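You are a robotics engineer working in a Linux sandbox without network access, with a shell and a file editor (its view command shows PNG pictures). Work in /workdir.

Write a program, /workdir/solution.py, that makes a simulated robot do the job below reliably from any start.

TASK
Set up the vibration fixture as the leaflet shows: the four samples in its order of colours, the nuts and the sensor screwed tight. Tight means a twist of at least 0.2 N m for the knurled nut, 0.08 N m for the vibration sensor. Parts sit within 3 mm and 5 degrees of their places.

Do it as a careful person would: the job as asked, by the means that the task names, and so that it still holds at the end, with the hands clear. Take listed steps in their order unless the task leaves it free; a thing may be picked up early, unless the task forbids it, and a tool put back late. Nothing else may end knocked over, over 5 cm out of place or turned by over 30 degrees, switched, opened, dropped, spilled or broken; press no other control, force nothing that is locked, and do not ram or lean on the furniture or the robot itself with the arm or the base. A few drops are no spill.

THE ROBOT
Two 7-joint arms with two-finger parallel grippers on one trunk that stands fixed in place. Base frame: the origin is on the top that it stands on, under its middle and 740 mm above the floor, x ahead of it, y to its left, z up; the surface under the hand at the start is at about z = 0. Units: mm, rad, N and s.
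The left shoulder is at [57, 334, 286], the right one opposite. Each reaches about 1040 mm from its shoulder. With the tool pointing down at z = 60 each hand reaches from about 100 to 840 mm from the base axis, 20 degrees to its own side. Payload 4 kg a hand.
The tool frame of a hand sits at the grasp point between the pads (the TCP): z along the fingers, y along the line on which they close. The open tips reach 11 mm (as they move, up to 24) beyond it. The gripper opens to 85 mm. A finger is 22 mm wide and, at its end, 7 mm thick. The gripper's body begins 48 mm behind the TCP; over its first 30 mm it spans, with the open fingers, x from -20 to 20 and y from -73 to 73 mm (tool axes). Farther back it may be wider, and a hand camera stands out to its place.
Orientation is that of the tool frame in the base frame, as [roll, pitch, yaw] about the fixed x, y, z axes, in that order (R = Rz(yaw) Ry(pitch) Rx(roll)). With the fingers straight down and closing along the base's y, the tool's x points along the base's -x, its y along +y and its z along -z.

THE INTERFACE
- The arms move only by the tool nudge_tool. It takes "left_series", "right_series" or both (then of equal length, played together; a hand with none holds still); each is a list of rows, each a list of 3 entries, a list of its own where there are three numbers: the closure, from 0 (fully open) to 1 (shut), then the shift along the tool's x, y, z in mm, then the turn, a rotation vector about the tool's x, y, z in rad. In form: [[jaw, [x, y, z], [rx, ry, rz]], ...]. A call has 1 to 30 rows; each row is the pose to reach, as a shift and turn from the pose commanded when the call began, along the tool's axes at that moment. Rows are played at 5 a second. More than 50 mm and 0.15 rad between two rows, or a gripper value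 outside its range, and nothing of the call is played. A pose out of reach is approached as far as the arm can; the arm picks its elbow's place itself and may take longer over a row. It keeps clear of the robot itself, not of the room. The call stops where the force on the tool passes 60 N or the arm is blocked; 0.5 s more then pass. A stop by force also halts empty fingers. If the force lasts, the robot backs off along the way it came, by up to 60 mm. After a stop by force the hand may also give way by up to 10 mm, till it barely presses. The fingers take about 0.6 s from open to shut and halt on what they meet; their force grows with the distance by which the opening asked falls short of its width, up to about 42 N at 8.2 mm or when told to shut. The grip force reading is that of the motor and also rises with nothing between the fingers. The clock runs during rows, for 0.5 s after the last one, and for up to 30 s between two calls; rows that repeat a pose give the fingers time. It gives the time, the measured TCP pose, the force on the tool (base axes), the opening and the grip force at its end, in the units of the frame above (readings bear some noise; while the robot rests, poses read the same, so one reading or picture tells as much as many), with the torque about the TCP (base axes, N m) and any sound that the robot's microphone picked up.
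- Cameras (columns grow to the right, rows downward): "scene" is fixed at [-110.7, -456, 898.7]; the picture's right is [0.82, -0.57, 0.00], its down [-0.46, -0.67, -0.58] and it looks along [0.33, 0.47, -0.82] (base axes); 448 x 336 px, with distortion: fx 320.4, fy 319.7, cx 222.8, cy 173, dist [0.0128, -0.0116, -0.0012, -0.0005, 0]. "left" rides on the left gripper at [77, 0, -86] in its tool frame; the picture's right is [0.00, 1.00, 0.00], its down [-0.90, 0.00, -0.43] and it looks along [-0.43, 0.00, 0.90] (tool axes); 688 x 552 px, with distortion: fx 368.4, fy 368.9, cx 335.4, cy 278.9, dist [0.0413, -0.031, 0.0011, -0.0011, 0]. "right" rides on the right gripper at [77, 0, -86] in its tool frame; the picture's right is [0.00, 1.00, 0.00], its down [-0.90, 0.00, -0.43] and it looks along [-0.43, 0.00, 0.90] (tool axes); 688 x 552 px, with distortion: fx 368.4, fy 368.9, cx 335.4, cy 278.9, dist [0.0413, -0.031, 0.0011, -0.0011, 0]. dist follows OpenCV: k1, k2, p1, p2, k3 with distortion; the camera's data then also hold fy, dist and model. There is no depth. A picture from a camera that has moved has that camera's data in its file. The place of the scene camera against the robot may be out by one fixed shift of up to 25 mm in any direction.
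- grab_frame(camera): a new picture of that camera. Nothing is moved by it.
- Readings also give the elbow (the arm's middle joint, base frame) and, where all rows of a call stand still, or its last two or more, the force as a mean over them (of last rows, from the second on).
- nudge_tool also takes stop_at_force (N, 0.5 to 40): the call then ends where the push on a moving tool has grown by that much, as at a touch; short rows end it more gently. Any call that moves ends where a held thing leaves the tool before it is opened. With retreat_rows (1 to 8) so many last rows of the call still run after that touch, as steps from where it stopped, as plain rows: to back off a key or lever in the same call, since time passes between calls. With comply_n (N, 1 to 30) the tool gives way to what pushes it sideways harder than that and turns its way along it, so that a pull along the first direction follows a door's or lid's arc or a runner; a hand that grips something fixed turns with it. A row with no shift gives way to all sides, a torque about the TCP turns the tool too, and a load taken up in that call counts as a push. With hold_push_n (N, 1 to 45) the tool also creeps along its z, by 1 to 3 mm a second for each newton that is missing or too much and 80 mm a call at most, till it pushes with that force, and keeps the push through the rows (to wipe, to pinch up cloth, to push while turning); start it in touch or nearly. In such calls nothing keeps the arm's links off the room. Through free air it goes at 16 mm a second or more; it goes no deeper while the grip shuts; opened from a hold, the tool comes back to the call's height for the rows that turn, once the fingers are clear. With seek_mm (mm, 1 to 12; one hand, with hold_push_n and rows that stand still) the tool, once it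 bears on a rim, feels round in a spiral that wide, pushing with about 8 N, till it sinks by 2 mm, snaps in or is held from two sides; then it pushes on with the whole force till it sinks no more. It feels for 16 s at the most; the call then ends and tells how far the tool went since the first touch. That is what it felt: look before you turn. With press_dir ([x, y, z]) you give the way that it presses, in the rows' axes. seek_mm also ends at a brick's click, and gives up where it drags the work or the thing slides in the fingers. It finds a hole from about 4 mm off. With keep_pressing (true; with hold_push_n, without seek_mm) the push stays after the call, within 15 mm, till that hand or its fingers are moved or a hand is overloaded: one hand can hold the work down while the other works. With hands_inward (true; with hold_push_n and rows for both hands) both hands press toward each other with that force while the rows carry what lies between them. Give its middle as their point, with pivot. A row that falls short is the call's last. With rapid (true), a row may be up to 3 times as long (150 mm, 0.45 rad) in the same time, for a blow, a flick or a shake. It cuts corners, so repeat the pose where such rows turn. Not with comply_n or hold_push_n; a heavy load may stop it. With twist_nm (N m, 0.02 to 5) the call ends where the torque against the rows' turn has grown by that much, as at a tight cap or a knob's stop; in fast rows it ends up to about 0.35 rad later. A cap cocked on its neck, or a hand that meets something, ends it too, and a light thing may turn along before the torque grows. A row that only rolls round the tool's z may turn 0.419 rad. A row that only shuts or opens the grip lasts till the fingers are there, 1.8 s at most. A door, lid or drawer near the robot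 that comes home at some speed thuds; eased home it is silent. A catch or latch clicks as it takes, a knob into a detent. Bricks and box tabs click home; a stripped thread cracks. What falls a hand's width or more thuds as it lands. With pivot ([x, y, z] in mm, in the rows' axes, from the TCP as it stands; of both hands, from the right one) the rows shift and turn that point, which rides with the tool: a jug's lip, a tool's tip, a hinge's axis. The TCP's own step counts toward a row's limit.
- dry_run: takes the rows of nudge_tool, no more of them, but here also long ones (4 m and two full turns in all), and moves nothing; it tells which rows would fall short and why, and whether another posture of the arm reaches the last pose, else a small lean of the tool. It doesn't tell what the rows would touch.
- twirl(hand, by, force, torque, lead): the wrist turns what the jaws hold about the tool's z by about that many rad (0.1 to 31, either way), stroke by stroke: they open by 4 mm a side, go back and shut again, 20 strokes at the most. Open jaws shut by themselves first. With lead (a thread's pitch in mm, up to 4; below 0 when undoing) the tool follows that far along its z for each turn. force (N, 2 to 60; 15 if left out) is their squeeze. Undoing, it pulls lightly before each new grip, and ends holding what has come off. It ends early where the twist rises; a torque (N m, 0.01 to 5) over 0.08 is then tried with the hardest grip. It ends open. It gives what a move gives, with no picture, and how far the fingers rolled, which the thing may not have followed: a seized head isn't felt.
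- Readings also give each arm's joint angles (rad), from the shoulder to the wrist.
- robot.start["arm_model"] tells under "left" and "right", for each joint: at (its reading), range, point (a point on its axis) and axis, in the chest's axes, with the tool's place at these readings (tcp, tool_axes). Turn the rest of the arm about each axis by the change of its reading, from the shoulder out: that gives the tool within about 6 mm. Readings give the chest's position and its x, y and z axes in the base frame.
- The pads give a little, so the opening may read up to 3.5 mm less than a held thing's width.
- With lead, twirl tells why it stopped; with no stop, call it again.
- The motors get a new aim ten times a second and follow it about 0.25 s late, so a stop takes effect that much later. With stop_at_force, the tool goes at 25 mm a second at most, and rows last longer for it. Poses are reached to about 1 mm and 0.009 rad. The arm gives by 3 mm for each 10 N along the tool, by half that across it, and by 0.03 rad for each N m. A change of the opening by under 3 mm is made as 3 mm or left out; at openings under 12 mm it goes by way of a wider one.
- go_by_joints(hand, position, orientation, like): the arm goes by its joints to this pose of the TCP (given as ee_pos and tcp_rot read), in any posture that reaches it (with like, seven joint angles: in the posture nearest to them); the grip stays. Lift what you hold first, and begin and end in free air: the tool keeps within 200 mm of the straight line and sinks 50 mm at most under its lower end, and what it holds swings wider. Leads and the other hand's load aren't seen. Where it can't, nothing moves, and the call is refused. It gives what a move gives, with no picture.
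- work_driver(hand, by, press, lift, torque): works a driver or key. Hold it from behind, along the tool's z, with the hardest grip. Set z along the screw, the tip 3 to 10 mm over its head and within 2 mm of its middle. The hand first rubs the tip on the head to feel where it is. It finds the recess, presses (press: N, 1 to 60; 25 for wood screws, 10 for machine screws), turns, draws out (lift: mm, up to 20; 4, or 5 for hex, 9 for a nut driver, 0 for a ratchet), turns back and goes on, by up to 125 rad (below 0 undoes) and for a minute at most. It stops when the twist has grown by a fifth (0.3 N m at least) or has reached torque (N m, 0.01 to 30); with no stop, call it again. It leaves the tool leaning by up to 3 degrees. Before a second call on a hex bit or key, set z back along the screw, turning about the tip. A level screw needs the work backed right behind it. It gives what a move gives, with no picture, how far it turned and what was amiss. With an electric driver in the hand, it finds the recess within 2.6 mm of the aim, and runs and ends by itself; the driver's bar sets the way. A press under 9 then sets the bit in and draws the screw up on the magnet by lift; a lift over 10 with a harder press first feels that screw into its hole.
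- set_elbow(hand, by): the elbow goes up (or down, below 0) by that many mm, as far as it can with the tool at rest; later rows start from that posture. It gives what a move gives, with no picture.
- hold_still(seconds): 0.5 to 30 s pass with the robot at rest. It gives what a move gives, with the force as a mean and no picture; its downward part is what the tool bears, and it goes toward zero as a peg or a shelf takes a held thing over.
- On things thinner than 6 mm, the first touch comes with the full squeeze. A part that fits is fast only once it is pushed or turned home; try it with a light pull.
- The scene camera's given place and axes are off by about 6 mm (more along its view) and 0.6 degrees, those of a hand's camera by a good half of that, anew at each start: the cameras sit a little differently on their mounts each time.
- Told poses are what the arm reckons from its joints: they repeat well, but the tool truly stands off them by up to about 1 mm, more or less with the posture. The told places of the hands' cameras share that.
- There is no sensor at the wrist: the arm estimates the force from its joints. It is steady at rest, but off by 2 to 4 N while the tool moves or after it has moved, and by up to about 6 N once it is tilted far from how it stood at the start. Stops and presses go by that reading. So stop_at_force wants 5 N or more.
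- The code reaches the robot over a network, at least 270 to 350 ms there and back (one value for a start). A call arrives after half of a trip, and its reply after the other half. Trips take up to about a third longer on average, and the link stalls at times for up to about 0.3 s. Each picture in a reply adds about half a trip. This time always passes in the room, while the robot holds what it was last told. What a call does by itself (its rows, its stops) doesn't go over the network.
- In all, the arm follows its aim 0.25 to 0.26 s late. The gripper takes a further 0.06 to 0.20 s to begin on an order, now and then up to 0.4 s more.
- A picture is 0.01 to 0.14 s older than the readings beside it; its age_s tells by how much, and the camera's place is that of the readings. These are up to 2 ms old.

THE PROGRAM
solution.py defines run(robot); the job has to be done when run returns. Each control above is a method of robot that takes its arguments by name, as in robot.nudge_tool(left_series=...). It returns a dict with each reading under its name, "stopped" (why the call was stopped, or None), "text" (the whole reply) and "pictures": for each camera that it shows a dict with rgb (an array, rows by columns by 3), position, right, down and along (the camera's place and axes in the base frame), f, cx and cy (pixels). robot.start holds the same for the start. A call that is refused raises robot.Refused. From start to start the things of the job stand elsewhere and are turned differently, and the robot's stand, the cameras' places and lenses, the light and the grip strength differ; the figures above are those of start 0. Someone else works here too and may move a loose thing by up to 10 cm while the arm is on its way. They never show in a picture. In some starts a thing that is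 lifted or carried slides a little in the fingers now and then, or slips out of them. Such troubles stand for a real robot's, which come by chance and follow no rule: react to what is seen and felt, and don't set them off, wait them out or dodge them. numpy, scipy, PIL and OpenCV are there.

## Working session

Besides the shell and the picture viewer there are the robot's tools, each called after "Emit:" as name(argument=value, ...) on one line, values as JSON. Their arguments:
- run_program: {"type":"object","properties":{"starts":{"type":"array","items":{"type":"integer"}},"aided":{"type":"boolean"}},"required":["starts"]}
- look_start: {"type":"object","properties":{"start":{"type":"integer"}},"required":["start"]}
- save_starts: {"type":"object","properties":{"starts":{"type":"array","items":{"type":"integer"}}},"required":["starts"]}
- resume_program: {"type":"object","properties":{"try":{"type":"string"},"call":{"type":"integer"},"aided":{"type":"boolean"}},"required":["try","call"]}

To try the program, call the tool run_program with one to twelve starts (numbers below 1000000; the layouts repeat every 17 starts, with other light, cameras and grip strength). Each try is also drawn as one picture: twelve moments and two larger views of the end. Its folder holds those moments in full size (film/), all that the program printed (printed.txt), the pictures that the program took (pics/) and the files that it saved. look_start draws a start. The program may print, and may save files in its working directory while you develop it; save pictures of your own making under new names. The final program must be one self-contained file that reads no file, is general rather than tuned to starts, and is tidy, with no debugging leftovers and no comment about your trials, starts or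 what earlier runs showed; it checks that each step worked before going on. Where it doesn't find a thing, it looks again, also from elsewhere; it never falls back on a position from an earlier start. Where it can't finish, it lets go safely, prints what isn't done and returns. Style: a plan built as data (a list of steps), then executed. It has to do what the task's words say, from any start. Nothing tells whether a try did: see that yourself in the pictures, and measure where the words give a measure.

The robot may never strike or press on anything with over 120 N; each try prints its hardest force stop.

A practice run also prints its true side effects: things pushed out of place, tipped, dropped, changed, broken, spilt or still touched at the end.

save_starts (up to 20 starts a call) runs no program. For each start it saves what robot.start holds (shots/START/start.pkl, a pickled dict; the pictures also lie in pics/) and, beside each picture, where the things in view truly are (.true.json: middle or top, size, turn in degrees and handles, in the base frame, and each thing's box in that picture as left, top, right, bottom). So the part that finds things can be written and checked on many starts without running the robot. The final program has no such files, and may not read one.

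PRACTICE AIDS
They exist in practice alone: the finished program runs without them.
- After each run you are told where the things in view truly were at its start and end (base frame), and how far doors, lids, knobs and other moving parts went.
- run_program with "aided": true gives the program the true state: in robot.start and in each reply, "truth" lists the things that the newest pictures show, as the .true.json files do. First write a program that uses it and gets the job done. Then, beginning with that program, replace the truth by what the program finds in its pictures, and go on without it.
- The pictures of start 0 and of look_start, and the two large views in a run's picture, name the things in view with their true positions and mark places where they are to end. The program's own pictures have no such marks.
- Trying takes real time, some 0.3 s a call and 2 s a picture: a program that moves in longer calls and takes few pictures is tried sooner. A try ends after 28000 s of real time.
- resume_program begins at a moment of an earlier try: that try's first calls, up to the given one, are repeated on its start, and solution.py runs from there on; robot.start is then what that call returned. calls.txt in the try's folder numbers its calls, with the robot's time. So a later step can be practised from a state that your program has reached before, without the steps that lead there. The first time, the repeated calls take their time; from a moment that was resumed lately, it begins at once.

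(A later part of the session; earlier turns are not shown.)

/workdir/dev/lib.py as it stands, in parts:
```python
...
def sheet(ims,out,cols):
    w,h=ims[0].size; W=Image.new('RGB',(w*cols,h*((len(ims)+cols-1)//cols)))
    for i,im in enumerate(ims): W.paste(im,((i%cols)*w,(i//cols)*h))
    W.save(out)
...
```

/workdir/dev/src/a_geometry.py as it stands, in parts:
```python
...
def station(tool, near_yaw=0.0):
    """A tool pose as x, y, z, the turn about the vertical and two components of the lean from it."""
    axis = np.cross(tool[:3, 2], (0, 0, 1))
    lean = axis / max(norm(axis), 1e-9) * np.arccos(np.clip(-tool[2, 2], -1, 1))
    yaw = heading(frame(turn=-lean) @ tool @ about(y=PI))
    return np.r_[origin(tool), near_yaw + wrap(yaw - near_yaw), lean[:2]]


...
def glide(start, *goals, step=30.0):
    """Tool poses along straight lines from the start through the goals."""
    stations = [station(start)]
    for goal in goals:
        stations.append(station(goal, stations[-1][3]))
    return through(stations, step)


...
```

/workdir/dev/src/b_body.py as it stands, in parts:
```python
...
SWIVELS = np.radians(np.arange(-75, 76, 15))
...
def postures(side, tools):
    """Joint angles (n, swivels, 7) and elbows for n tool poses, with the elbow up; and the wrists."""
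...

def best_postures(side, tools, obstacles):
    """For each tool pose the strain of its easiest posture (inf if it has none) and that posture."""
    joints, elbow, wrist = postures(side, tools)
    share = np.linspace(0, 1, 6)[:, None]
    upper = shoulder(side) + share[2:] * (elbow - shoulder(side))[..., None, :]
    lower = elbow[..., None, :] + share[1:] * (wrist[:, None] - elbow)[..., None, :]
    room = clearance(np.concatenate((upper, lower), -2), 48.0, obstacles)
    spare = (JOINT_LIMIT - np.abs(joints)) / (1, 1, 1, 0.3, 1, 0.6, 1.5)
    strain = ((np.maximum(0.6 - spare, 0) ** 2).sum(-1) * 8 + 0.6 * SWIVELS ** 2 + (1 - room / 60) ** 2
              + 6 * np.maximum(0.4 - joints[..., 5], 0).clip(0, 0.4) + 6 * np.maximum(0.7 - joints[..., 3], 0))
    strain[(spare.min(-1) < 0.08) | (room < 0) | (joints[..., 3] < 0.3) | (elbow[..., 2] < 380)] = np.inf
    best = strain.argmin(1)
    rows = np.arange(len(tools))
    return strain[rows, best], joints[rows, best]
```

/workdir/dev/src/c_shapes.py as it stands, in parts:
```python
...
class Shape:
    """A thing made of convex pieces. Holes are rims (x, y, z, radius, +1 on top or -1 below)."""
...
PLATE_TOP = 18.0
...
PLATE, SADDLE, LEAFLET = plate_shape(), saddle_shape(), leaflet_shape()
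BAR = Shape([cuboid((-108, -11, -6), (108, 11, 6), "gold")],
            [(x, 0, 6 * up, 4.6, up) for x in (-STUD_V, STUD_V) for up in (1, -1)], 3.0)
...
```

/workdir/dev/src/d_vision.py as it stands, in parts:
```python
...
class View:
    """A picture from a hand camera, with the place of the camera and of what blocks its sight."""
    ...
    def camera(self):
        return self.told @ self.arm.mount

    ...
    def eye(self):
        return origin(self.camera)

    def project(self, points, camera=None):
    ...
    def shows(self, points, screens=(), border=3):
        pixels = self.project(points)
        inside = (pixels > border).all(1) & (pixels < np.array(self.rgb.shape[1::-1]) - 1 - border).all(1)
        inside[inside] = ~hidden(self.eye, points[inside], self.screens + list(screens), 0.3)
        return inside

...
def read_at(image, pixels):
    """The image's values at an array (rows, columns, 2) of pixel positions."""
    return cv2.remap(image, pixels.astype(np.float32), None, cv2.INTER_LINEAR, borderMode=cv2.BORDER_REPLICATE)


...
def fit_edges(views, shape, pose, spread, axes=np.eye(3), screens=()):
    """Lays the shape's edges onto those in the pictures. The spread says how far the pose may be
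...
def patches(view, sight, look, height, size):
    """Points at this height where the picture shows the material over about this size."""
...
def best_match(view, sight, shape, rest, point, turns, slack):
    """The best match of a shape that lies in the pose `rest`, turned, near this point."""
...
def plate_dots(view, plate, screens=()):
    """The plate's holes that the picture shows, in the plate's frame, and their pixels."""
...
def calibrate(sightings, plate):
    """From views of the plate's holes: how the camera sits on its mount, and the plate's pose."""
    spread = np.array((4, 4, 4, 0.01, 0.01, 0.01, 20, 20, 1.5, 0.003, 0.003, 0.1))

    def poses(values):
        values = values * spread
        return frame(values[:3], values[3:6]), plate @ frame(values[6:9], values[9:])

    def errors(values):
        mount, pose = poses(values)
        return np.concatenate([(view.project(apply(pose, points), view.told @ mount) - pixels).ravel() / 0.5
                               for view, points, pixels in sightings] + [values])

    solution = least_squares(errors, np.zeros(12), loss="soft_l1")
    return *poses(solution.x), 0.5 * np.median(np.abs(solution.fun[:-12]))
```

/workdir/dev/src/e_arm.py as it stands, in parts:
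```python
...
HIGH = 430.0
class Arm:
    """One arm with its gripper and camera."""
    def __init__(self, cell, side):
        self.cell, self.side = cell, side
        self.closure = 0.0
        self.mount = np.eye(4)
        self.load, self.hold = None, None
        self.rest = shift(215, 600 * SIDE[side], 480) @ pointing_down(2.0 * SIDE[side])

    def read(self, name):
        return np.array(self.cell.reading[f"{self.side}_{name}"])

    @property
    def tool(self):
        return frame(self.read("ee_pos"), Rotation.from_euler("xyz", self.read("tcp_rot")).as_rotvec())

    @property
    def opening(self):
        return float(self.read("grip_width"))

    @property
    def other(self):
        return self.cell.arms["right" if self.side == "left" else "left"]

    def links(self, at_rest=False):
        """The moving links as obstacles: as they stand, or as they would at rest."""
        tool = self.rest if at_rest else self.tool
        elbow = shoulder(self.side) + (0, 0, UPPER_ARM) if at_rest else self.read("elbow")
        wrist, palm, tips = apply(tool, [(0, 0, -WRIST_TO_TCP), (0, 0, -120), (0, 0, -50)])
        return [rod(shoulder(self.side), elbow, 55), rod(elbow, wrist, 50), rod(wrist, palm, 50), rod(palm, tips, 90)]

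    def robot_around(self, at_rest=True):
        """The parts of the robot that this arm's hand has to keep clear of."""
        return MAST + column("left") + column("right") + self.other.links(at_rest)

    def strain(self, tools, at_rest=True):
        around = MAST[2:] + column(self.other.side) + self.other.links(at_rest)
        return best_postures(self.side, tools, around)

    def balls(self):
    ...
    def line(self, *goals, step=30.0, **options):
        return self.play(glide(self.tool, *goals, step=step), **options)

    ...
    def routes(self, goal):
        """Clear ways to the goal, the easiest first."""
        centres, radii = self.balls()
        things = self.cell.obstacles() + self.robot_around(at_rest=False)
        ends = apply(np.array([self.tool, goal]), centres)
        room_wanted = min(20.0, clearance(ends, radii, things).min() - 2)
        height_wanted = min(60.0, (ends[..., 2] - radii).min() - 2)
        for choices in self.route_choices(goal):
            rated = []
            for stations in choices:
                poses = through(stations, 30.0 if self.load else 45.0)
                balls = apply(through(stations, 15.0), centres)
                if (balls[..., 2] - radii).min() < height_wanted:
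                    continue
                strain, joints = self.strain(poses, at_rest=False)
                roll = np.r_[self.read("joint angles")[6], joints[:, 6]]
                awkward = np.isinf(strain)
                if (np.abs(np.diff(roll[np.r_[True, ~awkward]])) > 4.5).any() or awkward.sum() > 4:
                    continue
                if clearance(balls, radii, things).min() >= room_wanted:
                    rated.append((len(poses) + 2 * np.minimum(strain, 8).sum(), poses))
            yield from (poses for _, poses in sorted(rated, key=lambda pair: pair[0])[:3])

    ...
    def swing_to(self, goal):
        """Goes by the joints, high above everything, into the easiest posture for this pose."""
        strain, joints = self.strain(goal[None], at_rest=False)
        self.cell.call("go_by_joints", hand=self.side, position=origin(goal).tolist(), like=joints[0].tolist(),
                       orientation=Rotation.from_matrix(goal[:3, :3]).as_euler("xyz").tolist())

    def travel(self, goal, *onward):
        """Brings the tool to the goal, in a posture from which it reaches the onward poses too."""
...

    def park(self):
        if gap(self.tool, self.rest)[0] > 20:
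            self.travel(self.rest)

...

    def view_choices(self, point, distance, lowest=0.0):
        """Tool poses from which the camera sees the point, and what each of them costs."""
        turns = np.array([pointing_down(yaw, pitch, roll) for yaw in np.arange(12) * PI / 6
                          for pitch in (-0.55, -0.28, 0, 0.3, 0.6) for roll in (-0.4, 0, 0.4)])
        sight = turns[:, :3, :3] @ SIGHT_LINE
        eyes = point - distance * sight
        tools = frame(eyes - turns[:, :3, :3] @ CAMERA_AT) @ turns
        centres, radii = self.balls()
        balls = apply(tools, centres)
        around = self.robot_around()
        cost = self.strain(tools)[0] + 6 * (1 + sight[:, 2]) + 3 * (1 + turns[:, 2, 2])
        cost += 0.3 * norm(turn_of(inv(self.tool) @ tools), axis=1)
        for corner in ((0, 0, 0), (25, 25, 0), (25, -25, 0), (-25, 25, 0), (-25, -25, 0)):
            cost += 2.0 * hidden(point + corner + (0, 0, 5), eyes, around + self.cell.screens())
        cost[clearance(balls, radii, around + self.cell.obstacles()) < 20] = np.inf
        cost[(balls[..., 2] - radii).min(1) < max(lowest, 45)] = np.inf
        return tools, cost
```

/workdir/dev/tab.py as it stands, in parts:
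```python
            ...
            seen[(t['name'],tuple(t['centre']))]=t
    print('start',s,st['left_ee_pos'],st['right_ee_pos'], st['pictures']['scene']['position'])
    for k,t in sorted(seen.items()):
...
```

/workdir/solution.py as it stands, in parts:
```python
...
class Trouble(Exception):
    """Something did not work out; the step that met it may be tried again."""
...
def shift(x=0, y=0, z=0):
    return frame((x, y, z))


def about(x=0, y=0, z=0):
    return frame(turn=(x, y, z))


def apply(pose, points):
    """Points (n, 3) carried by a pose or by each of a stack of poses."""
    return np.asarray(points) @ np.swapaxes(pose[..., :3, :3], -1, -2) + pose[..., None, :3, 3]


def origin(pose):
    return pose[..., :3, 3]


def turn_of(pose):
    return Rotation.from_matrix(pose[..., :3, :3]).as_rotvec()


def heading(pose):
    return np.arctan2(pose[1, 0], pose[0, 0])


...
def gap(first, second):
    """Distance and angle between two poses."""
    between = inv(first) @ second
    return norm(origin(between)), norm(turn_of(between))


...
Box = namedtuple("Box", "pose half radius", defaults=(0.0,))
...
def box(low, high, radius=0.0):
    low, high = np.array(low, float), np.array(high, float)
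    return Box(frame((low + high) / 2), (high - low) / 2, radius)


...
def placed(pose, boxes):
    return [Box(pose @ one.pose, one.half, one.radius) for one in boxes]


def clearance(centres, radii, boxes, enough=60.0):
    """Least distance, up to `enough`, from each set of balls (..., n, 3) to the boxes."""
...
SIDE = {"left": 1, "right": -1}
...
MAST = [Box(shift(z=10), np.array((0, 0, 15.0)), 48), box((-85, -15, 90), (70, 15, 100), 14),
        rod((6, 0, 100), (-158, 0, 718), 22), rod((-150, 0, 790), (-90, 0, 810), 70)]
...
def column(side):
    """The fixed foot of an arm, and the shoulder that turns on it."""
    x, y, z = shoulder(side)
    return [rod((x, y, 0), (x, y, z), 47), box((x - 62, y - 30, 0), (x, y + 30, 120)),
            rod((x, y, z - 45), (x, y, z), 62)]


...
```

```bash
cd /workdir; python3 - <<'E'
p='dev/src/e_arm.py'; s=open(p).read()
s=s.replace('''        self.mount = np.eye(4)
''','''        self.mount, self.table_colour = np.eye(4), None
''')
s=s.rstrip()+'''

    def look(self):
        picture = self.cell.call("grab_frame", camera=self.side)["pictures"][self.side]
        return View(picture, self, self.tool, self.opening, self.robot_around(at_rest=False) + self.links()[:2])


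'''
open(p,'w').write(s)
E
cat > dev/src/g_cell.py <<'E'
# ---------------------------------------------------------------------------------------------
# The workplace, as far as it is known
# ---------------------------------------------------------------------------------------------

# In the plate's frame: the table's free top and the partitions round it.
TABLE_AREA = np.array(((-400, -600), (400, 640)))
PARTITIONS = []
UNSEEN = box((-400, -900, 0), (1200, 900, 345))


class Cell:
    """The robot with what it has seen of the plate, the leaflet and the parts."""

    def __init__(self, robot):
        self.robot, self.reading = robot, robot.start
        self.arms = {side: Arm(self, side) for side in SIDE}
        self.plate = self.leaflet = None
        self.parts = []

    def call(self, control, **arguments):
        try:
            reply = getattr(self.robot, control)(**arguments)
        except self.robot.Refused as refusal:
            raise Trouble(f"{control} was refused: {refusal}") from refusal
        if "left_ee_pos" in reply:
            self.reading = reply
        return reply

    def screens(self):
        """What may hide a part from the camera."""
        boxes = [] if self.plate is None else placed(self.plate, PLATE.boxes + PARTITIONS)
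        return boxes + ([] if self.leaflet is None else placed(self.leaflet, LEAFLET_STAND))

    def obstacles(self):
        return self.screens() + [UNSEEN] * (self.leaflet is None)

    def on_table(self, points, margin=0.0):
        local = apply(inv(self.plate), points)[..., :2]
        return ((local > TABLE_AREA[0] + margin) & (local < TABLE_AREA[1] - margin)).all(-1)

    def view_of(self, point, distance, arms=None, unlike=(), lowest=0.0):
        """A picture of the point, by the hand that gets it most easily, from a side not used in `unlike`."""
        choices = []
        for arm in arms or self.arms.values():
            tools, cost = arm.view_choices(point, distance, lowest)
            for view in unlike:
                if view.arm is arm and norm(view.eye - point) < 2 * distance:
                    cost += 3 * np.exp(-norm(turn_of(inv(view.tool) @ tools), axis=1) ** 2)
            cost += 1.0 * (not arm.other.parked)
            choices += [(cost[index], arm, tools[index]) for index in np.argsort(cost)[:3] if np.isfinite(cost[index])]
        for _, arm, tool in sorted(choices, key=lambda choice: choice[0]):
            try:
                arm.other.park()
                arm.travel(tool)
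                return arm.look()
            except Trouble as trouble:
                print(trouble)
        raise Trouble(f"no hand gets a view of {np.round(point)}")

    # Finding the bearings

    def find_plate(self):
        views = []
        for x, y in ((280, 0), (260, -130), (280, 130), (380, 0), (200, 0), (280, 0)):
            view = self.view_of(np.array((x, y, 0.0)), 520, unlike=views)
            views.append(view)
            sight = view.sight(PLATE_TOP)
            for point in patches(view, sight, "grey", PLATE_TOP, 110):
                if 100 < point[0] < 520 and abs(point[1]) < 350:
                    score, pose = best_match(view, sight, PLATE, shift(z=PLATE_TOP), point, np.arange(-6, 7) / 5, 90)
                    pose, support = fit_edges([view], PLATE, pose, (5, 5, 0, 0, 0, 0.04))
                    if score > 0.7 and support > 0.5:
                        self.plate = pose
                        return views
        raise Trouble("the plate is nowhere to be seen")

    def calibrate_camera(self, arm):
        views, sightings = [], []
        for attempt in range(8):
            view = self.view_of(apply(self.plate, [(-25, 0, 0)])[0], (300, 220)[attempt % 2], [arm], views)
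            views.append(view)
            points, pixels = plate_dots(view, fit_edges([view], PLATE, self.plate, (3, 3, 2, 0, 0, 0.015))[0])
            if len(points) >= 10:
                sightings.append((view, points, pixels))
            if len(sightings) >= 4:
                arm.mount, self.plate, error = calibrate(sightings, self.plate)
                if error < 0.4:
                    return views
        raise Trouble(f"the {arm.side} camera could not be calibrated")

    def scan(self, wanted, distance, views):
        """Pictures of the table, each of the place where most of the wanted points are still unseen."""
        points, weights = wanted
        weights = weights.astype(float)
        nearness = np.exp(-norm(points[:, None] - points, axis=2) ** 2 / (0.35 * distance) ** 2)

        def tick_off(view):
            close = norm(points - view.eye, axis=1) < 1.35 * distance
            weights[close & view.shows(points, self.screens(), border=25)] *= 0.05

        for view in views:
            tick_off(view)
        while weights.max() > 0.3:
            index = np.argmax(nearness @ np.where(weights > 0.3, weights, 0) * (weights > 0.3))
            try:
                views.append(self.view_of(points[index], distance, unlike=views))
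                tick_off(views[-1])
                yield views[-1]
            except Trouble:
                pass
            weights[norm(points - points[index], axis=1) < 60] *= 0.25

    def table_points(self):
        (front, right), (back, left) = TABLE_AREA
        points = apply(self.plate, np.mgrid[front + 30:back:40, right + 30:left:40, -8:-7].reshape(3, -1).T)
        solid = self.screens() + MAST[:1] + column("left") + column("right")
        return points[clearance(points[:, None], 10.0, solid) > 0]


E
python3 - <<'E'
p='/workdir/dev/src/e_arm.py'; s=open(p).read()
s=s.replace('''    def park(self):
        if gap(self.tool, self.rest)[0] > 20:
''','''    @property
    def parked(self):
        return gap(self.tool, self.rest)[0] < 20

    def park(self):
        if not self.parked:
''')
open(p,'w').write(s)
p='/workdir/dev/src/c_shapes.py'; s=open(p).read()
s=s.replace('''BAR = Shape([cuboid''','''LEAFLET_STAND = [Box(shift(72, 0, 132) @ about(y=0.492), np.array((2, 210, 151.0)), 3), box((0, -210, 0), (195, 210, 4)),
                 box((75, -210, 0), (190, 210, 130)), box((130, -210, 0), (170, 210, 260))]
BAR = Shape([cuboid''',1)
open(p,'w').write(s)
E
cat > dev/hooks.py <<'E'
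import time,pickle
np.set_printoptions(precision=2,suppress=True,linewidth=200)
LOG=open('log.txt','w'); T0=time.time(); PICS=[]; NCALL=[0]; TAG_=['']
def log(*a): print(f'[{time.time()-T0:5.0f}]',*a,file=LOG,flush=True)
_call=Cell.call
def _logged(s,control,**k):
    t=time.time(); NCALL[0]+=1
    opts={a:b for a,b in k.items() if 'series' not in a}; n=[(a[0],len(b)) for a,b in k.items() if 'series' in a]
    try: r=_call(s,control,**k)
    except Trouble as e: log(NCALL[0],control,'REFUSED',e); raise
    h='left' if 'left_series' in k or k.get('hand')=='left' else 'right'
    if control=='grab_frame':
        PICS.append(dict(r['pictures'][k['camera']],hand=k['camera'],tag=TAG_[0],call=NCALL[0],truth=r.get('truth'),mount=s.arms[k['camera']].mount if k['camera'] in SIDE else None,reading={a:b for a,b in s.reading.items() if a not in('pictures','truth')}))
        log(NCALL[0],'PIC',len(PICS)-1,k['camera'],TAG_[0])
    elif control=='dry_run':
        if 'fall short' in r['text']: log(NCALL[0],'dry',r['text'][:160])
    else:
        extra=r['text'].split('time_s')[0][:400] if (r['stopped'] or control!='nudge_tool' or 'seek_mm' in k) else ''
        log(NCALL[0],control[:5],n,opts,f"{time.time()-t:.1f}s t={r['time_s']:.0f}",np.array(r[h+'_ee_pos']),'F',np.array(r[h+'_wrist_force']),'w',r[h+'_grip_width'],r[h+'_finger_force'],r.get('sound',''),extra.replace('\n',' '))
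    return r
Cell.call=_logged
def save_pics():
    for p in PICS:
        if 'rgb' in p: p['png']=cv2.imencode('.png',p.pop('rgb'))[1]
    pickle.dump(PICS,open('pics.pkl','wb'))
E
cat > dev/x_survey.py <<'E'
def run(robot):
    c=Cell(robot)
    for a in c.arms.values(): a.line(shift(z=HIGH+20-origin(a.tool)[2])@a.tool)
    try:
        TAG_[0]='plate0'; views=c.find_plate(); print('plate',origin(c.plate),np.degrees(heading(c.plate)),len(views))
        TAG_[0]='leaf'; views.append(c.view_of(apply(c.plate,[(230,100,60)])[0],480))
        T=[t for p in PICS for t in p['truth']]+list(robot.start['truth'])
        t=[t for t in T if t['name']=='leaflet'][0]; c.leaflet=shift(*t['centre'][:2],0)@about(z=np.radians(t['yaw']+90))@shift(-96)
        L=inv(c.plate)@c.leaflet; print('leaflet',origin(L),np.degrees(heading(L)))
        PARTITIONS[:]=[box((400,-900,-18),(500,900,330)),box((-600,-700,-18),(500,-580,330))]
        TAG_[0]='cal'
        for a in sorted(c.arms.values(),key=lambda a:a.parked):
            v=c.calibrate_camera(a); views+=v; print(a.side,len(v),origin(a.mount),np.degrees(turn_of(a.mount)),origin(c.plate),np.degrees(turn_of(c.plate)))
        TAG_[0]='scan'; P=c.table_points(); n=len(list(c.scan((P,np.ones(len(P))),440,views))); print('scan',n,time.time()-T0,NCALL)
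    finally:
        save_pics(); pickle.dump(dict(plate=c.plate,leaflet=c.leaflet,mounts={h:a.mount for h,a in c.arms.items()}),open('cell.pkl','wb'))
E
cat > dev/build.sh <<'E'
#!/bin/bash
# usage: build.sh [extra files]
cd /workdir; cat dev/src/*.py "$@" > solution.py; python3 -c "import ast;ast.parse(open('solution.py').read())" && wc -l solution.py
E
chmod +x dev/build.sh; dev/build.sh dev/hooks.py dev/x_survey.py
```

```text
1030 solution.py
```

Emit:
run_program(starts=[17,19], aided=true)

```text
start 17: the program ran to its end; ended at 159 s after 82 calls; force stops 0; side effects: none; picture: runs/007_start17/film.png
truly, at the start (base frame, mm): vee saddle middle [334.0, 217.0, 10.0], turned -11.0 degrees; clamp bar middle [255.0, 345.0, 6.0], turned -175.0 degrees; vee saddle middle [341.0, 291.0, 10.0], turned -179.0 degrees; clamp bar middle [262.0, 452.0, 6.0], turned 21.0 degrees; red mated pair middle [502.0, -163.0, 13.0], turned -161.0 degrees; blue mated pair middle [392.0, -77.0, 13.0], turned -78.0 degrees; white mated pair middle [378.0, -377.0, 13.0], turned 162.0 degrees; green mated pair middle [211.0, -388.0, 13.0], turned -180.0 degrees; sensor block middle [366.0, -256.0, 14.0], turned 75.0 degrees; lot tag middle [294.0, -258.0, 31.0], turned -103.0 degrees; knurled nut middle [434.0, 33.0, 8.0], turned 129.0 degrees; knurled nut middle [166.0, -154.0, 8.0], turned 117.0 degrees; knurled nut middle [154.0, 19.0, 8.0], turned -65.0 degrees; knurled nut middle [259.0, -116.0, 8.0], turned 171.0 degrees; vibration sensor middle [394.0, -151.0, 9.0], turned 163.0 degrees; leaflet middle [583.0, 151.0, 133.0], turned -92.0 degrees
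truly, at the end (base frame, mm): vee saddle middle [334.0, 217.0, 10.0], turned -11.0 degrees; clamp bar middle [255.0, 345.0, 6.0], turned -175.0 degrees; vee saddle middle [341.0, 291.0, 10.0], turned -179.0 degrees; clamp bar middle [262.0, 452.0, 6.0], turned 21.0 degrees; red mated pair middle [502.0, -163.0, 13.0], turned -161.0 degrees; blue mated pair middle [392.0, -77.0, 13.0], turned -78.0 degrees; white mated pair middle [378.0, -377.0, 13.0], turned 162.0 degrees; green mated pair middle [211.0, -388.0, 13.0], turned -180.0 degrees; sensor block middle [366.0, -256.0, 14.0], turned 75.0 degrees; lot tag middle [294.0, -258.0, 31.0], turned -103.0 degrees; knurled nut middle [434.0, 33.0, 8.0], turned 129.0 degrees; knurled nut middle [166.0, -154.0, 8.0], turned 117.0 degrees; knurled nut middle [154.0, 19.0, 8.0], turned -65.0 degrees; knurled nut middle [259.0, -116.0, 8.0], turned 171.0 degrees; vibration sensor middle [394.0, -151.0, 9.0], turned 163.0 degrees
plate [299.73  50.22  18.  ] -0.3741490742268246 1
leaflet [186.64 105.35 -18.  ] -1.6258509257731752
left 4 [ 0.76 -0.19  0.67] [ 0.18 -0.12  0.03] [299.31  50.31  17.54] [-0.03  0.05 -0.3 ]
right 4 [ 3.26  2.17 -7.17] [-0.03  0.15 -0.04] [299.73  50.31  18.16] [-0.03  0.09 -0.24]
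scan 8 114.06692361831665 [82]

start 19: the program crashed; ended at 40 s after 19 calls; force stops 0; side effects: none; picture: runs/007_start19/film.png
truly, at the start (base frame, mm): vee saddle middle [345.0, -167.0, 10.0], turned -92.0 degrees; clamp bar middle [170.0, 84.0, 6.0], turned 2.0 degrees; vee saddle middle [310.0, -11.0, 10.0], turned -5.0 degrees; clamp bar middle [80.0, 195.0, 6.0], turned -38.0 degrees; red mated pair middle [181.0, -498.0, 13.0], turned -113.0 degrees; blue mated pair middle [356.0, -337.0, 13.0], turned -99.0 degrees; white mated pair middle [215.0, -633.0, 13.0], turned 35.0 degrees; green mated pair middle [440.0, -580.0, 13.0], turned 158.0 degrees; sensor block middle [343.0, -573.0, 14.0], turned -108.0 degrees; lot tag middle [354.0, -480.0, 31.0], turned -106.0 degrees; knurled nut middle [103.0, -95.0, 8.0], turned 147.0 degrees; knurled nut middle [113.0, -405.0, 8.0], turned 136.0 degrees; knurled nut middle [91.0, -199.0, 8.0], turned 92.0 degrees; knurled nut middle [114.0, -580.0, 8.0], turned -1.0 degrees; vibration sensor middle [6.0, -489.0, 9.0], turned 136.0 degrees; leaflet middle [537.0, -54.0, 133.0], turned -88.0 degrees
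truly, at the end (base frame, mm): vee saddle middle [345.0, -167.0, 10.0], turned -92.0 degrees; clamp bar middle [170.0, 84.0, 6.0], turned 2.0 degrees; vee saddle middle [310.0, -11.0, 10.0], turned -5.0 degrees; clamp bar middle [80.0, 195.0, 6.0], turned -38.0 degrees; red mated pair middle [181.0, -498.0, 13.0], turned -113.0 degrees; blue mated pair middle [356.0, -337.0, 13.0], turned -99.0 degrees; white mated pair middle [215.0, -633.0, 13.0], turned 35.0 degrees; green mated pair middle [440.0, -580.0, 13.0], turned 158.0 degrees; sensor block middle [343.0, -573.0, 14.0], turned -108.0 degrees; lot tag middle [354.0, -480.0, 31.0], turned -106.0 degrees; knurled nut middle [103.0, -95.0, 8.0], turned 147.0 degrees; knurled nut middle [91.0, -199.0, 8.0], turned 92.0 degrees; vibration sensor middle [6.0, -489.0, 9.0], turned 136.0 degrees; leaflet middle [537.0, -54.0, 133.0], turned -88.0 degrees; tag holder middle [354.0, -480.0, 12.0], turned -106.0 degrees
plate [ 248.81 -200.58   18.  ] -0.06468324484726957 1
leaflet [192.09 143.44 -18.  ] 2.064683244847269
the right hand finds no way up
the right hand finds no way up
the right hand finds no way up
Traceback (most recent call last):
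  File "solution.py", line 1027, in run
    v=c.calibrate_camera(a); views+=v; print(a.side,len(v),origin(a.mount),np.degrees(turn_of(a.mount)),origin(c.plate),np.degrees(turn_of(c.plate)))
  File "solution.py", line 950, in calibrate_camera
    view = self.view_of(apply(self.plate, [(-25, 0, 0)])[0], (300, 220)[attempt % 2], [arm], views)
  File "solution.py", line 928, in view_of
    raise Trouble(f"no hand gets a view of {np.round(point)}")
<run_path>.Trouble: no hand gets a view of [ 224. -201.   18.]
```

```bash
cd /workdir; cat runs/007_start19/log.txt | cut -c1-200; ls -la --time-style=full-iso runs/007_start1*/{log.txt,pics.pkl,film.png}; grep -v PIC runs/007_start17/log.txt | cut -c1-120 | head -30
```

```text
[    1] 1 nudge [('l', 3)] {} 0.8s t=1 [459.4  -2.1 449.8] F [0.6 0.1 0.2] w 85.2 0.1  
[    2] 2 nudge [('r', 3)] {} 0.8s t=3 [  62.6 -675.4  450. ] F [-1.2 -2.8 -1.3] w 85.2 0.1  
[    5] 4 nudge [('l', 17)] {} 2.9s t=8 [215.2 598.7 480.3] F [0.6 0.5 0.5] w 85.2 0.1  
[    9] 6 nudge [('r', 22)] {} 3.1s t=14 [ 124.7 -395.3  435. ] F [ 0.2 -1.1  0.2] w 85.2 0.1  
[   12] 7 nudge [('r', 22)] {} 3.1s t=19 [ 188.6 -114.6  422. ] F [-1.5 -3.5  0.2] w 85.2 0.0  
[   14] 8 nudge [('r', 9)] {} 1.7s t=22 [213.2  -0.3 414. ] F [-1.6 -1.6 -0.7] w 85.2 0.0  
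[   15] 9 PIC 0 right plate0
[   18] 11 nudge [('r', 16)] {} 2.3s t=27 [ 479.2 -150.9  454.4] F [-2.4 -1.2  0.1] w 85.2 0.0  
[   19] 12 PIC 1 right leaf
[   21] 14 nudge [('r', 8)] {} 1.5s t=31 [ 249.8 -243.4  213. ] F [-2.5 -0.2  0.8] w 85.2 0.1  
[   22] 15 PIC 2 right cal
[   26] 17 nudge [('r', 22)] {} 3.2s t=37 [ 228.4 -167.1  149.2] F [-2.1 -2.4  1. ] w 85.2 0.2  
[   28] 18 nudge [('r', 5)] {} 1.4s t=39 [ 224.6 -150.   133.6] F [-1.6 -1.9 -0.6] w 85.2 0.0  
[   29] 19 PIC 3 right cal
-rw-r--r-- 1 agent agent 1249841 1970-01-01 00:00:00.000000000 +0000 runs/007_start17/film.png
-rw-r--r-- 1 agent agent    5301 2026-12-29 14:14:13.817581217 +0000 runs/007_start17/log.txt
-rw-r--r-- 1 agent agent 8820138 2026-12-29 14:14:14.089581227 +0000 runs/007_start17/pics.pkl
-rw-r--r-- 1 agent agent 1160853 1970-01-01 00:00:00.000000000 +0000 runs/007_start19/film.png
-rw-r--r-- 1 agent agent    1052 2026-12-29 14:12:47.545578064 +0000 runs/007_start19/log.txt
-rw-r--r-- 1 agent agent 2199614 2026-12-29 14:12:55.878446519 +0000 runs/007_start19/pics.pkl
[    1] 1 nudge [('l', 5)] {} 1.1s t=2 [498.1 216.3 449.6] F [ 0.6 -0.4 -0.1] w 85.1 0.1  
[    2] 2 nudge [('r', 6)] {} 1.2s t=4 [ 494.4 -223.9  450.6] F [-1.3 -2.5 -2.4] w 85.1 0.1  
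[    5] 4 nudge [('r', 17)] {} 2.5s t=8 [ 215.2 -600.3  480.2] F [ 1.8 -1.  -0.4] w 85.1 0.0  
[    7] 6 nudge [('l', 9)] {} 1.6s t=11 [212.8  -0.5 413.8] F [ 0.7 -0.5  0.8] w 85.1 0.1  
[   12] 9 nudge [('l', 20)] {} 2.7s t=17 [506.4 193.  452.7] F [-0.2 -0.2  0.9] w 85.1 0.1  
[   15] 12 nudge [('l', 9)] {} 1.6s t=21 [248.5  96.2 213.6] F [ 0.3 -1.2 -0.2] w 85.1 0.0  
[   19] 15 nudge [('l', 22)] {} 3.1s t=27 [249.9   6.1 134.6] F [ 1.1 -0.2  0.6] w 85.1 0.0  
[   24] 18 nudge [('l', 22)] {} 2.9s t=33 [260.1  31.5 184.3] F [-0.4  0.6  0.6] w 85.1 0.1  
[   26] 19 nudge [('l', 16)] {} 2.3s t=37 [269.2  50.2 220. ] F [-0.2 -1.1  0.4] w 85.1 0.0  
[   29] 22 nudge [('l', 12)] {} 1.7s t=41 [299.5  93.8 133.9] F [-0.8 -1.8  0.6] w 85.1 0.1  
[   33] 25 nudge [('l', 14)] {} 1.9s t=46 [213.8 599.4 479.8] F [ 0.9 -0.1  0.4] w 85.1 0.1  
[   36] 27 nudge [('r', 15)] {} 2.7s t=51 [249.7   7.2 214.6] F [-0.1 -1.3 -0.9] w 85.1 0.1  
[   40] 30 nudge [('r', 22)] {} 2.7s t=57 [325.4  51.4 133.8] F [-3.  -1.9 -0.5] w 85.1 0.0  
[   45] 33 nudge [('r', 22)] {} 2.6s t=64 [282.6  74.3 177.9] F [ 0.2 -2.7  0.9] w 85.1 0.0  
[   47] 34 nudge [('r', 18)] {} 2.8s t=68 [248.7  94.3 214.7] F [-0.9  0.  -1.5] w 85.1 0.1  
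[   50] 37 nudge [('r', 12)] {} 1.8s t=72 [258.7  50.7 141.8] F [-1.4 -0.2 -0.7] w 85.1 0.0  
[   55] 40 nudge [('r', 22)] {} 3.0s t=79 [227.9 333.3 293.3] F [-0.7 -0.4 -3. ] w 85.1 0.1  
[   56] 41 nudge [('r', 4)] {} 1.2s t=80 [224.2 385.4 321.4] F [-1.9 -2.7 -0.6] w 85.1 0.1  
[   60] 44 nudge [('r', 17)] {} 2.6s t=86 [ 506.8 -320.3  348.7] F [-0.3  0.3 -0.2] w 85.1 0.1  
[   65] 47 nudge [('r', 22)] {} 3.0s t=93 [ 179.3 -393.9  347.6] F [-1.2 -1.3  0.2] w 85.1 0.0  
[   67] 48 nudge [('r', 13)] {} 1.9s t=96 [ -14.6 -436.7  347.9] F [-0.5  0.3 -0.5] w 85.1 0.1  
[   71] 51 nudge [('r', 22)] {} 2.9s t=103 [ 167.5 -565.   451.4] F [-0.6 -0.6 -1.1] w 85.1 0.0  
[   72] 52 nudge [('r', 6)] {} 1.4s t=105 [ 214.5 -600.4  480. ] F [-1.3 -3.2 -0.1] w 85.1 0.1  
[   75] 54 nudge [('l', 17)] {} 2.5s t=109 [568.8 533.2 346. ] F [-0.3  0.7  0.4] w 85.1 0.1  
[   79] 57 nudge [('l', 17)] {} 2.9s t=115 [ -2.7 519.4 345.7] F [ 0.3 -0.6  1.2] w 85.1 0.2  
[   84] 60 nudge [('l', 22)] {} 3.1s t=121 [ 68.7 -38.5 429.8] F [-0.3 -0.1  0. ] w 85.1 0.1  
[   86] 61 nudge [('l', 4)] {} 1.5s t=124 [  7.5 -96.6 348.3] F [ 1.2 -0.3  0.7] w 85.1 0.0  
[   90] 64 nudge [('l', 17)] {} 2.5s t=129 [215.7 599.2 481.8] F [-0.3 -0.6  0. ] w 85.1 0.0  
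[   92] 66 nudge [('r', 15)] {} 2.1s t=133 [ 646.2 -132.1  318.4] F [ 0.3 -2.2 -0.2] w 85.1 0.1  
[   94] 68 dry right hand would fall short: row 22, 23, 24, 25 (row 22: the arm would meet the robot's body; short by 32
```

```bash
cd /workdir; cat >> dev/lib.py <<'E'
for f in sorted(glob.glob('/workdir/dev/src/[e-z]*.py')): exec(compile(open(f).read(),f,'exec'))
def load_pics(run):
    P=pickle.load(open(f'/workdir/runs/{run}/pics.pkl','rb'))
    for p in P:
        if 'png' in p: p['rgb']=cv2.imdecode(p['png'],cv2.IMREAD_UNCHANGED)
    return P
class Fake:
    class Refused(Exception): pass
    def __init__(s,r): s.start=r
def load_cell(run,index=-1):
    P=load_pics(run); d=pickle.load(open(f'/workdir/runs/{run}/cell.pkl','rb'))
    c=Cell(Fake(P[index]['reading'])); c.plate,c.leaflet=d['plate'],d['leaflet']; V=[]
    for h,m in d['mounts'].items(): c.arms[h].mount=m
    for p in P:
        if p['hand']=='scene': V.append(None); continue
        c.reading=p['reading']; a=c.arms[p['hand']]
        v=View(p,a,a.tool,a.opening,a.robot_around(at_rest=False)+a.links()[:2]); v.tag=p['tag']; v.reading=p['reading']; v.call=p['call']; v.truth=p['truth']; V.append(v)
    c.reading=P[index]['reading']
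    c.truth=list({(t['name'],tuple(np.round(np.array(t['centre'])/8))):t for p in P for t in p['truth'] or []}.values())
    return c,V
E
cat > dev/t.py <<'E'
exec(open('dev/lib.py').read())
c,V=load_cell('007_start19'); a=c.arms['right']
print(a.read('joint angles'),station(a.tool)); 
P=glide(a.tool,shift(z=250)@a.tool); s,j=a.strain(np.concatenate((a.tool[None],P)),False); print(s,j[:,6]); print(postures('right',a.tool[None])[0][0])
E
python3 dev/t.py
```

```text
[ 0.15  0.67 -1.25  2.18  0.74  1.18  2.84] [ 224.6  -150.    133.6     1.57   -0.28   -0.  ]
[0.16 0.16 0.16 0.16 0.16 0.16 0.16 0.16 0.16 0.18] [-2.06 -2.09 -2.11 -2.13 -2.14 -2.14 -2.14 -2.15 -2.15 -2.14]
[[ 1.94  1.09  1.74  2.21 -0.81  1.35 -1.35]
 [ 1.96  0.9   1.57  2.21 -0.7   1.17 -1.55]
 [ 1.93  0.71  1.38  2.21 -0.55  1.02 -1.78]
 [ 1.83  0.53  1.11  2.21 -0.34  0.91 -2.06]
 [ 1.56  0.38  0.69  2.21 -0.08  0.85 -2.39]
 [ 1.02  0.31 -0.    2.21  0.19  0.87 -2.73]
 [ 0.48  0.38 -0.69  2.21  0.43  0.95 -3.04]
 [ 0.21  0.53 -1.11  2.21  0.62  1.08  2.98]
 [ 0.1   0.71 -1.38  2.21  0.76  1.24  2.76]
 [ 0.07  0.9  -1.57  2.21  0.85  1.43  2.58]
 [ 0.09  1.09 -1.74  2.21  0.9   1.63  2.42]]
```

```bash
cd /workdir; python3 - <<'E'
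p='dev/src/b_body.py'; s=open(p).read()
s=s.replace('''def best_postures(side, tools, obstacles):
    """For each tool pose the strain of its easiest posture (inf if it has none) and that posture."""
''','''def rated_postures(side, tools, obstacles):
    """The strain of each posture for each tool pose (inf if it can't be taken), and the postures."""
''')
s=s.replace('''    best = strain.argmin(1)
    rows = np.arange(len(tools))
    return strain[rows, best], joints[rows, best]
''','''    return strain, joints


def strain_along(strain, joints, first_roll):
    """The least strain with which the arm follows a way without its last joint passing its stop.
    Each pose that it can't take counts 1000."""
    neighbours = np.abs(SWIVELS - SWIVELS[:, None]) < 0.3
    total, roll = np.zeros(len(SWIVELS)), np.full(len(SWIVELS), first_roll)
    for cost, next_roll in zip(np.where(np.isinf(strain), 1000, strain), joints[..., 6]):
        total = cost + np.where(neighbours & (np.abs(next_roll[:, None] - roll) < 4.5), total, np.inf).min(1)
        roll = next_roll
    return total.min()
''')
open(p,'w').write(s)
p='dev/src/e_arm.py'; s=open(p).read()
s=s.replace('''    def strain(self, tools, at_rest=True):
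        around = MAST[2:] + column(self.other.side) + self.other.links(at_rest)
        return best_postures(self.side, tools, around)
''','''    def postures(self, tools, at_rest=True):
        return rated_postures(self.side, tools, MAST[2:] + column(self.other.side) + self.other.links(at_rest))

    def strain(self, tools):
        return self.postures(tools)[0].min(1)
''')
s=s.replace('''                strain, joints = self.strain(poses, at_rest=False)
                roll = np.r_[self.read("joint angles")[6], joints[:, 6]]
                awkward = np.isinf(strain)
                if (np.abs(np.diff(roll[np.r_[True, ~awkward]])) > 4.5).any() or awkward.sum() > 4:
                    continue
                if clearance(balls, radii, things).min() >= room_wanted:
                    rated.append((len(poses) + 2 * np.minimum(strain, 8).sum(), poses))
''','''                strain = strain_along(*self.postures(poses, at_rest=False), self.read("joint angles")[6])
                if strain < 5000 and clearance(balls, radii, things).min() >= room_wanted:
                    rated.append((len(poses) + 2 * (strain % 1000) + 30 * (strain // 1000), poses))
''')
s=s.replace('''        strain, joints = self.strain(goal[None], at_rest=False)
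        self.cell.call("go_by_joints", hand=self.side, position=origin(goal).tolist(), like=joints[0].tolist(),
                       orientation=Rotation.from_matrix(goal[:3, :3]).as_euler("xyz").tolist())''','''        (strain,), (joints,) = self.postures(goal[None], at_rest=False)
        self.cell.call("go_by_joints", hand=self.side, position=origin(goal).tolist(),
                       orientation=Rotation.from_matrix(goal[:3, :3]).as_euler("xyz").tolist(),
                       like=joints[strain.argmin()].tolist())''')
s=s.replace("cost = self.strain(tools)[0] + 6","cost = self.strain(tools) + 6")
open(p,'w').write(s)
p='dev/src/d_vision.py'; s=open(p).read()
s=s.replace("spread = np.array((4, 4, 4, 0.01","spread = np.array((4, 4, 7, 0.01")
open(p,'w').write(s)
E
cat > dev/t.py <<'E'
exec(open('dev/lib.py').read())
c,V=load_cell('007_start19'); a=c.arms['right']
t=time.time(); print(len(next(a.routes(shift(z=250)@a.tool))),time.time()-t)
c,V=load_cell('007_start17')
def topmap(c,V,step=2.5):
    u,v=np.mgrid[560:-520:-step,800:-800:-step]; P=apply(c.plate,np.c_[u.ravel(),v.ravel(),np.full(u.size,-18.)])
    acc=np.zeros(u.shape+(3,)); W=np.zeros(u.shape)
    for w in V:
        px=w.project(P).reshape(u.shape+(2,)); ok=(px>3).all(-1)&(px<(684,548)).all(-1)
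        d=norm(P-w.eye,axis=1).reshape(u.shape); wt=ok*read_at(w.sight(0,placed(c.leaflet,LEAFLET_STAND[:1])),px)*((w.eye[2]/d)**8*(300/d)**2)
        acc+=wt[...,None]*read_at(w.rgb,px); W+=wt
    im=Image.fromarray((acc/(W[...,None]+1e-9)).astype(np.uint8)); d=ImageDraw.Draw(im)
    (f,r),(b,l)=TABLE_AREA; d.rectangle([(800-l)/step,(560-b)/step,(800-r)/step,(560-f)/step],outline='red')
    return im
sheet([topmap(c,V,1.6)],'dev/m1.png',1)
E
python3 dev/t.py; sed -n '/^def topmap/,/return im/p' dev/t.py >> dev/lib.py
```

```text
6 0.04343819618225098
```

View /workdir/dev/m1.png

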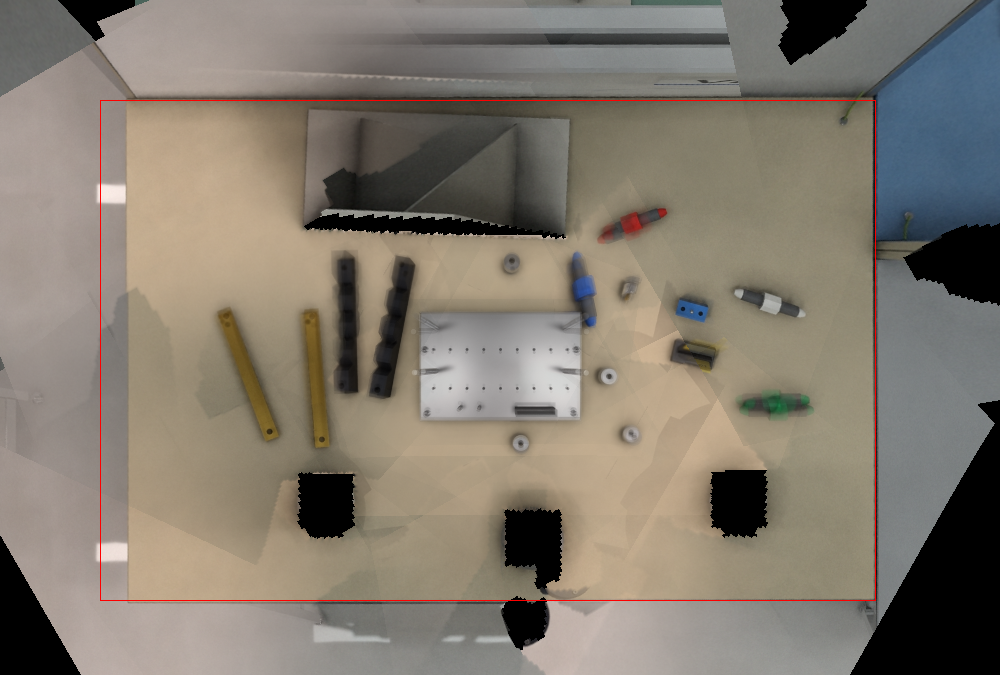

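```bash
cd /workdir; python3 - <<'E'
p='dev/src/e_arm.py'; s=open(p).read()
s=s.replace('''def view_choices(self, point, distance, lowest=0.0):
        """Tool poses from which the camera sees the point, and what each of them costs."""''','''def view_choices(self, point, distance, along):
        """Tool poses from which the camera sees the point, best along the given line, and their costs."""''')
s=s.replace("6 * (1 + sight[:, 2])","6 * (1 - sight @ along)").replace("< max(lowest, 45)]","< 45]")
open(p,'w').write(s)
p='dev/src/g_cell.py'; s=open(p).read()
s=s.replace("unlike=(), lowest=0.0)","unlike=(), along=(0, 0, -1))").replace("view_choices(point, distance, lowest)","view_choices(point, distance, along)")
s=s.replace('''TABLE_AREA = np.array(((-400, -600), (400, 640)))
PARTITIONS = []
''','''TABLE_AREA = np.array(((-400, -600), (400, 600)))
PARTITIONS = [box((398, -700, -20), (460, 620, 330)), box((-600, -660, -20), (460, -596, 330))]
''')
open(p,'w').write(s)
p='dev/x_survey.py'; s=open(p).read()
s=s.replace("        PARTITIONS[:]=[box((400,-900,-18),(500,900,330)),box((-600,-700,-18),(500,-580,330))]\n","")
s=s.replace("        TAG_[0]='scan'","        TAG_[0]='panel'; views.append(c.view_of(apply(c.leaflet,[(22,-100,42)])[0],270,along=c.leaflet[:3,:3]@(.7,0,-.7)))\n        TAG_[0]='scan'")
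s=s.replace("print('plate'","log('plate'").replace("print(a.side","log(a.side").replace("print('scan'","log('scan'").replace("print('leaflet'","log('leaflet'")
open(p,'w').write(s)
E
dev/build.sh dev/hooks.py dev/x_survey.py
```

```text
1038 solution.py
```

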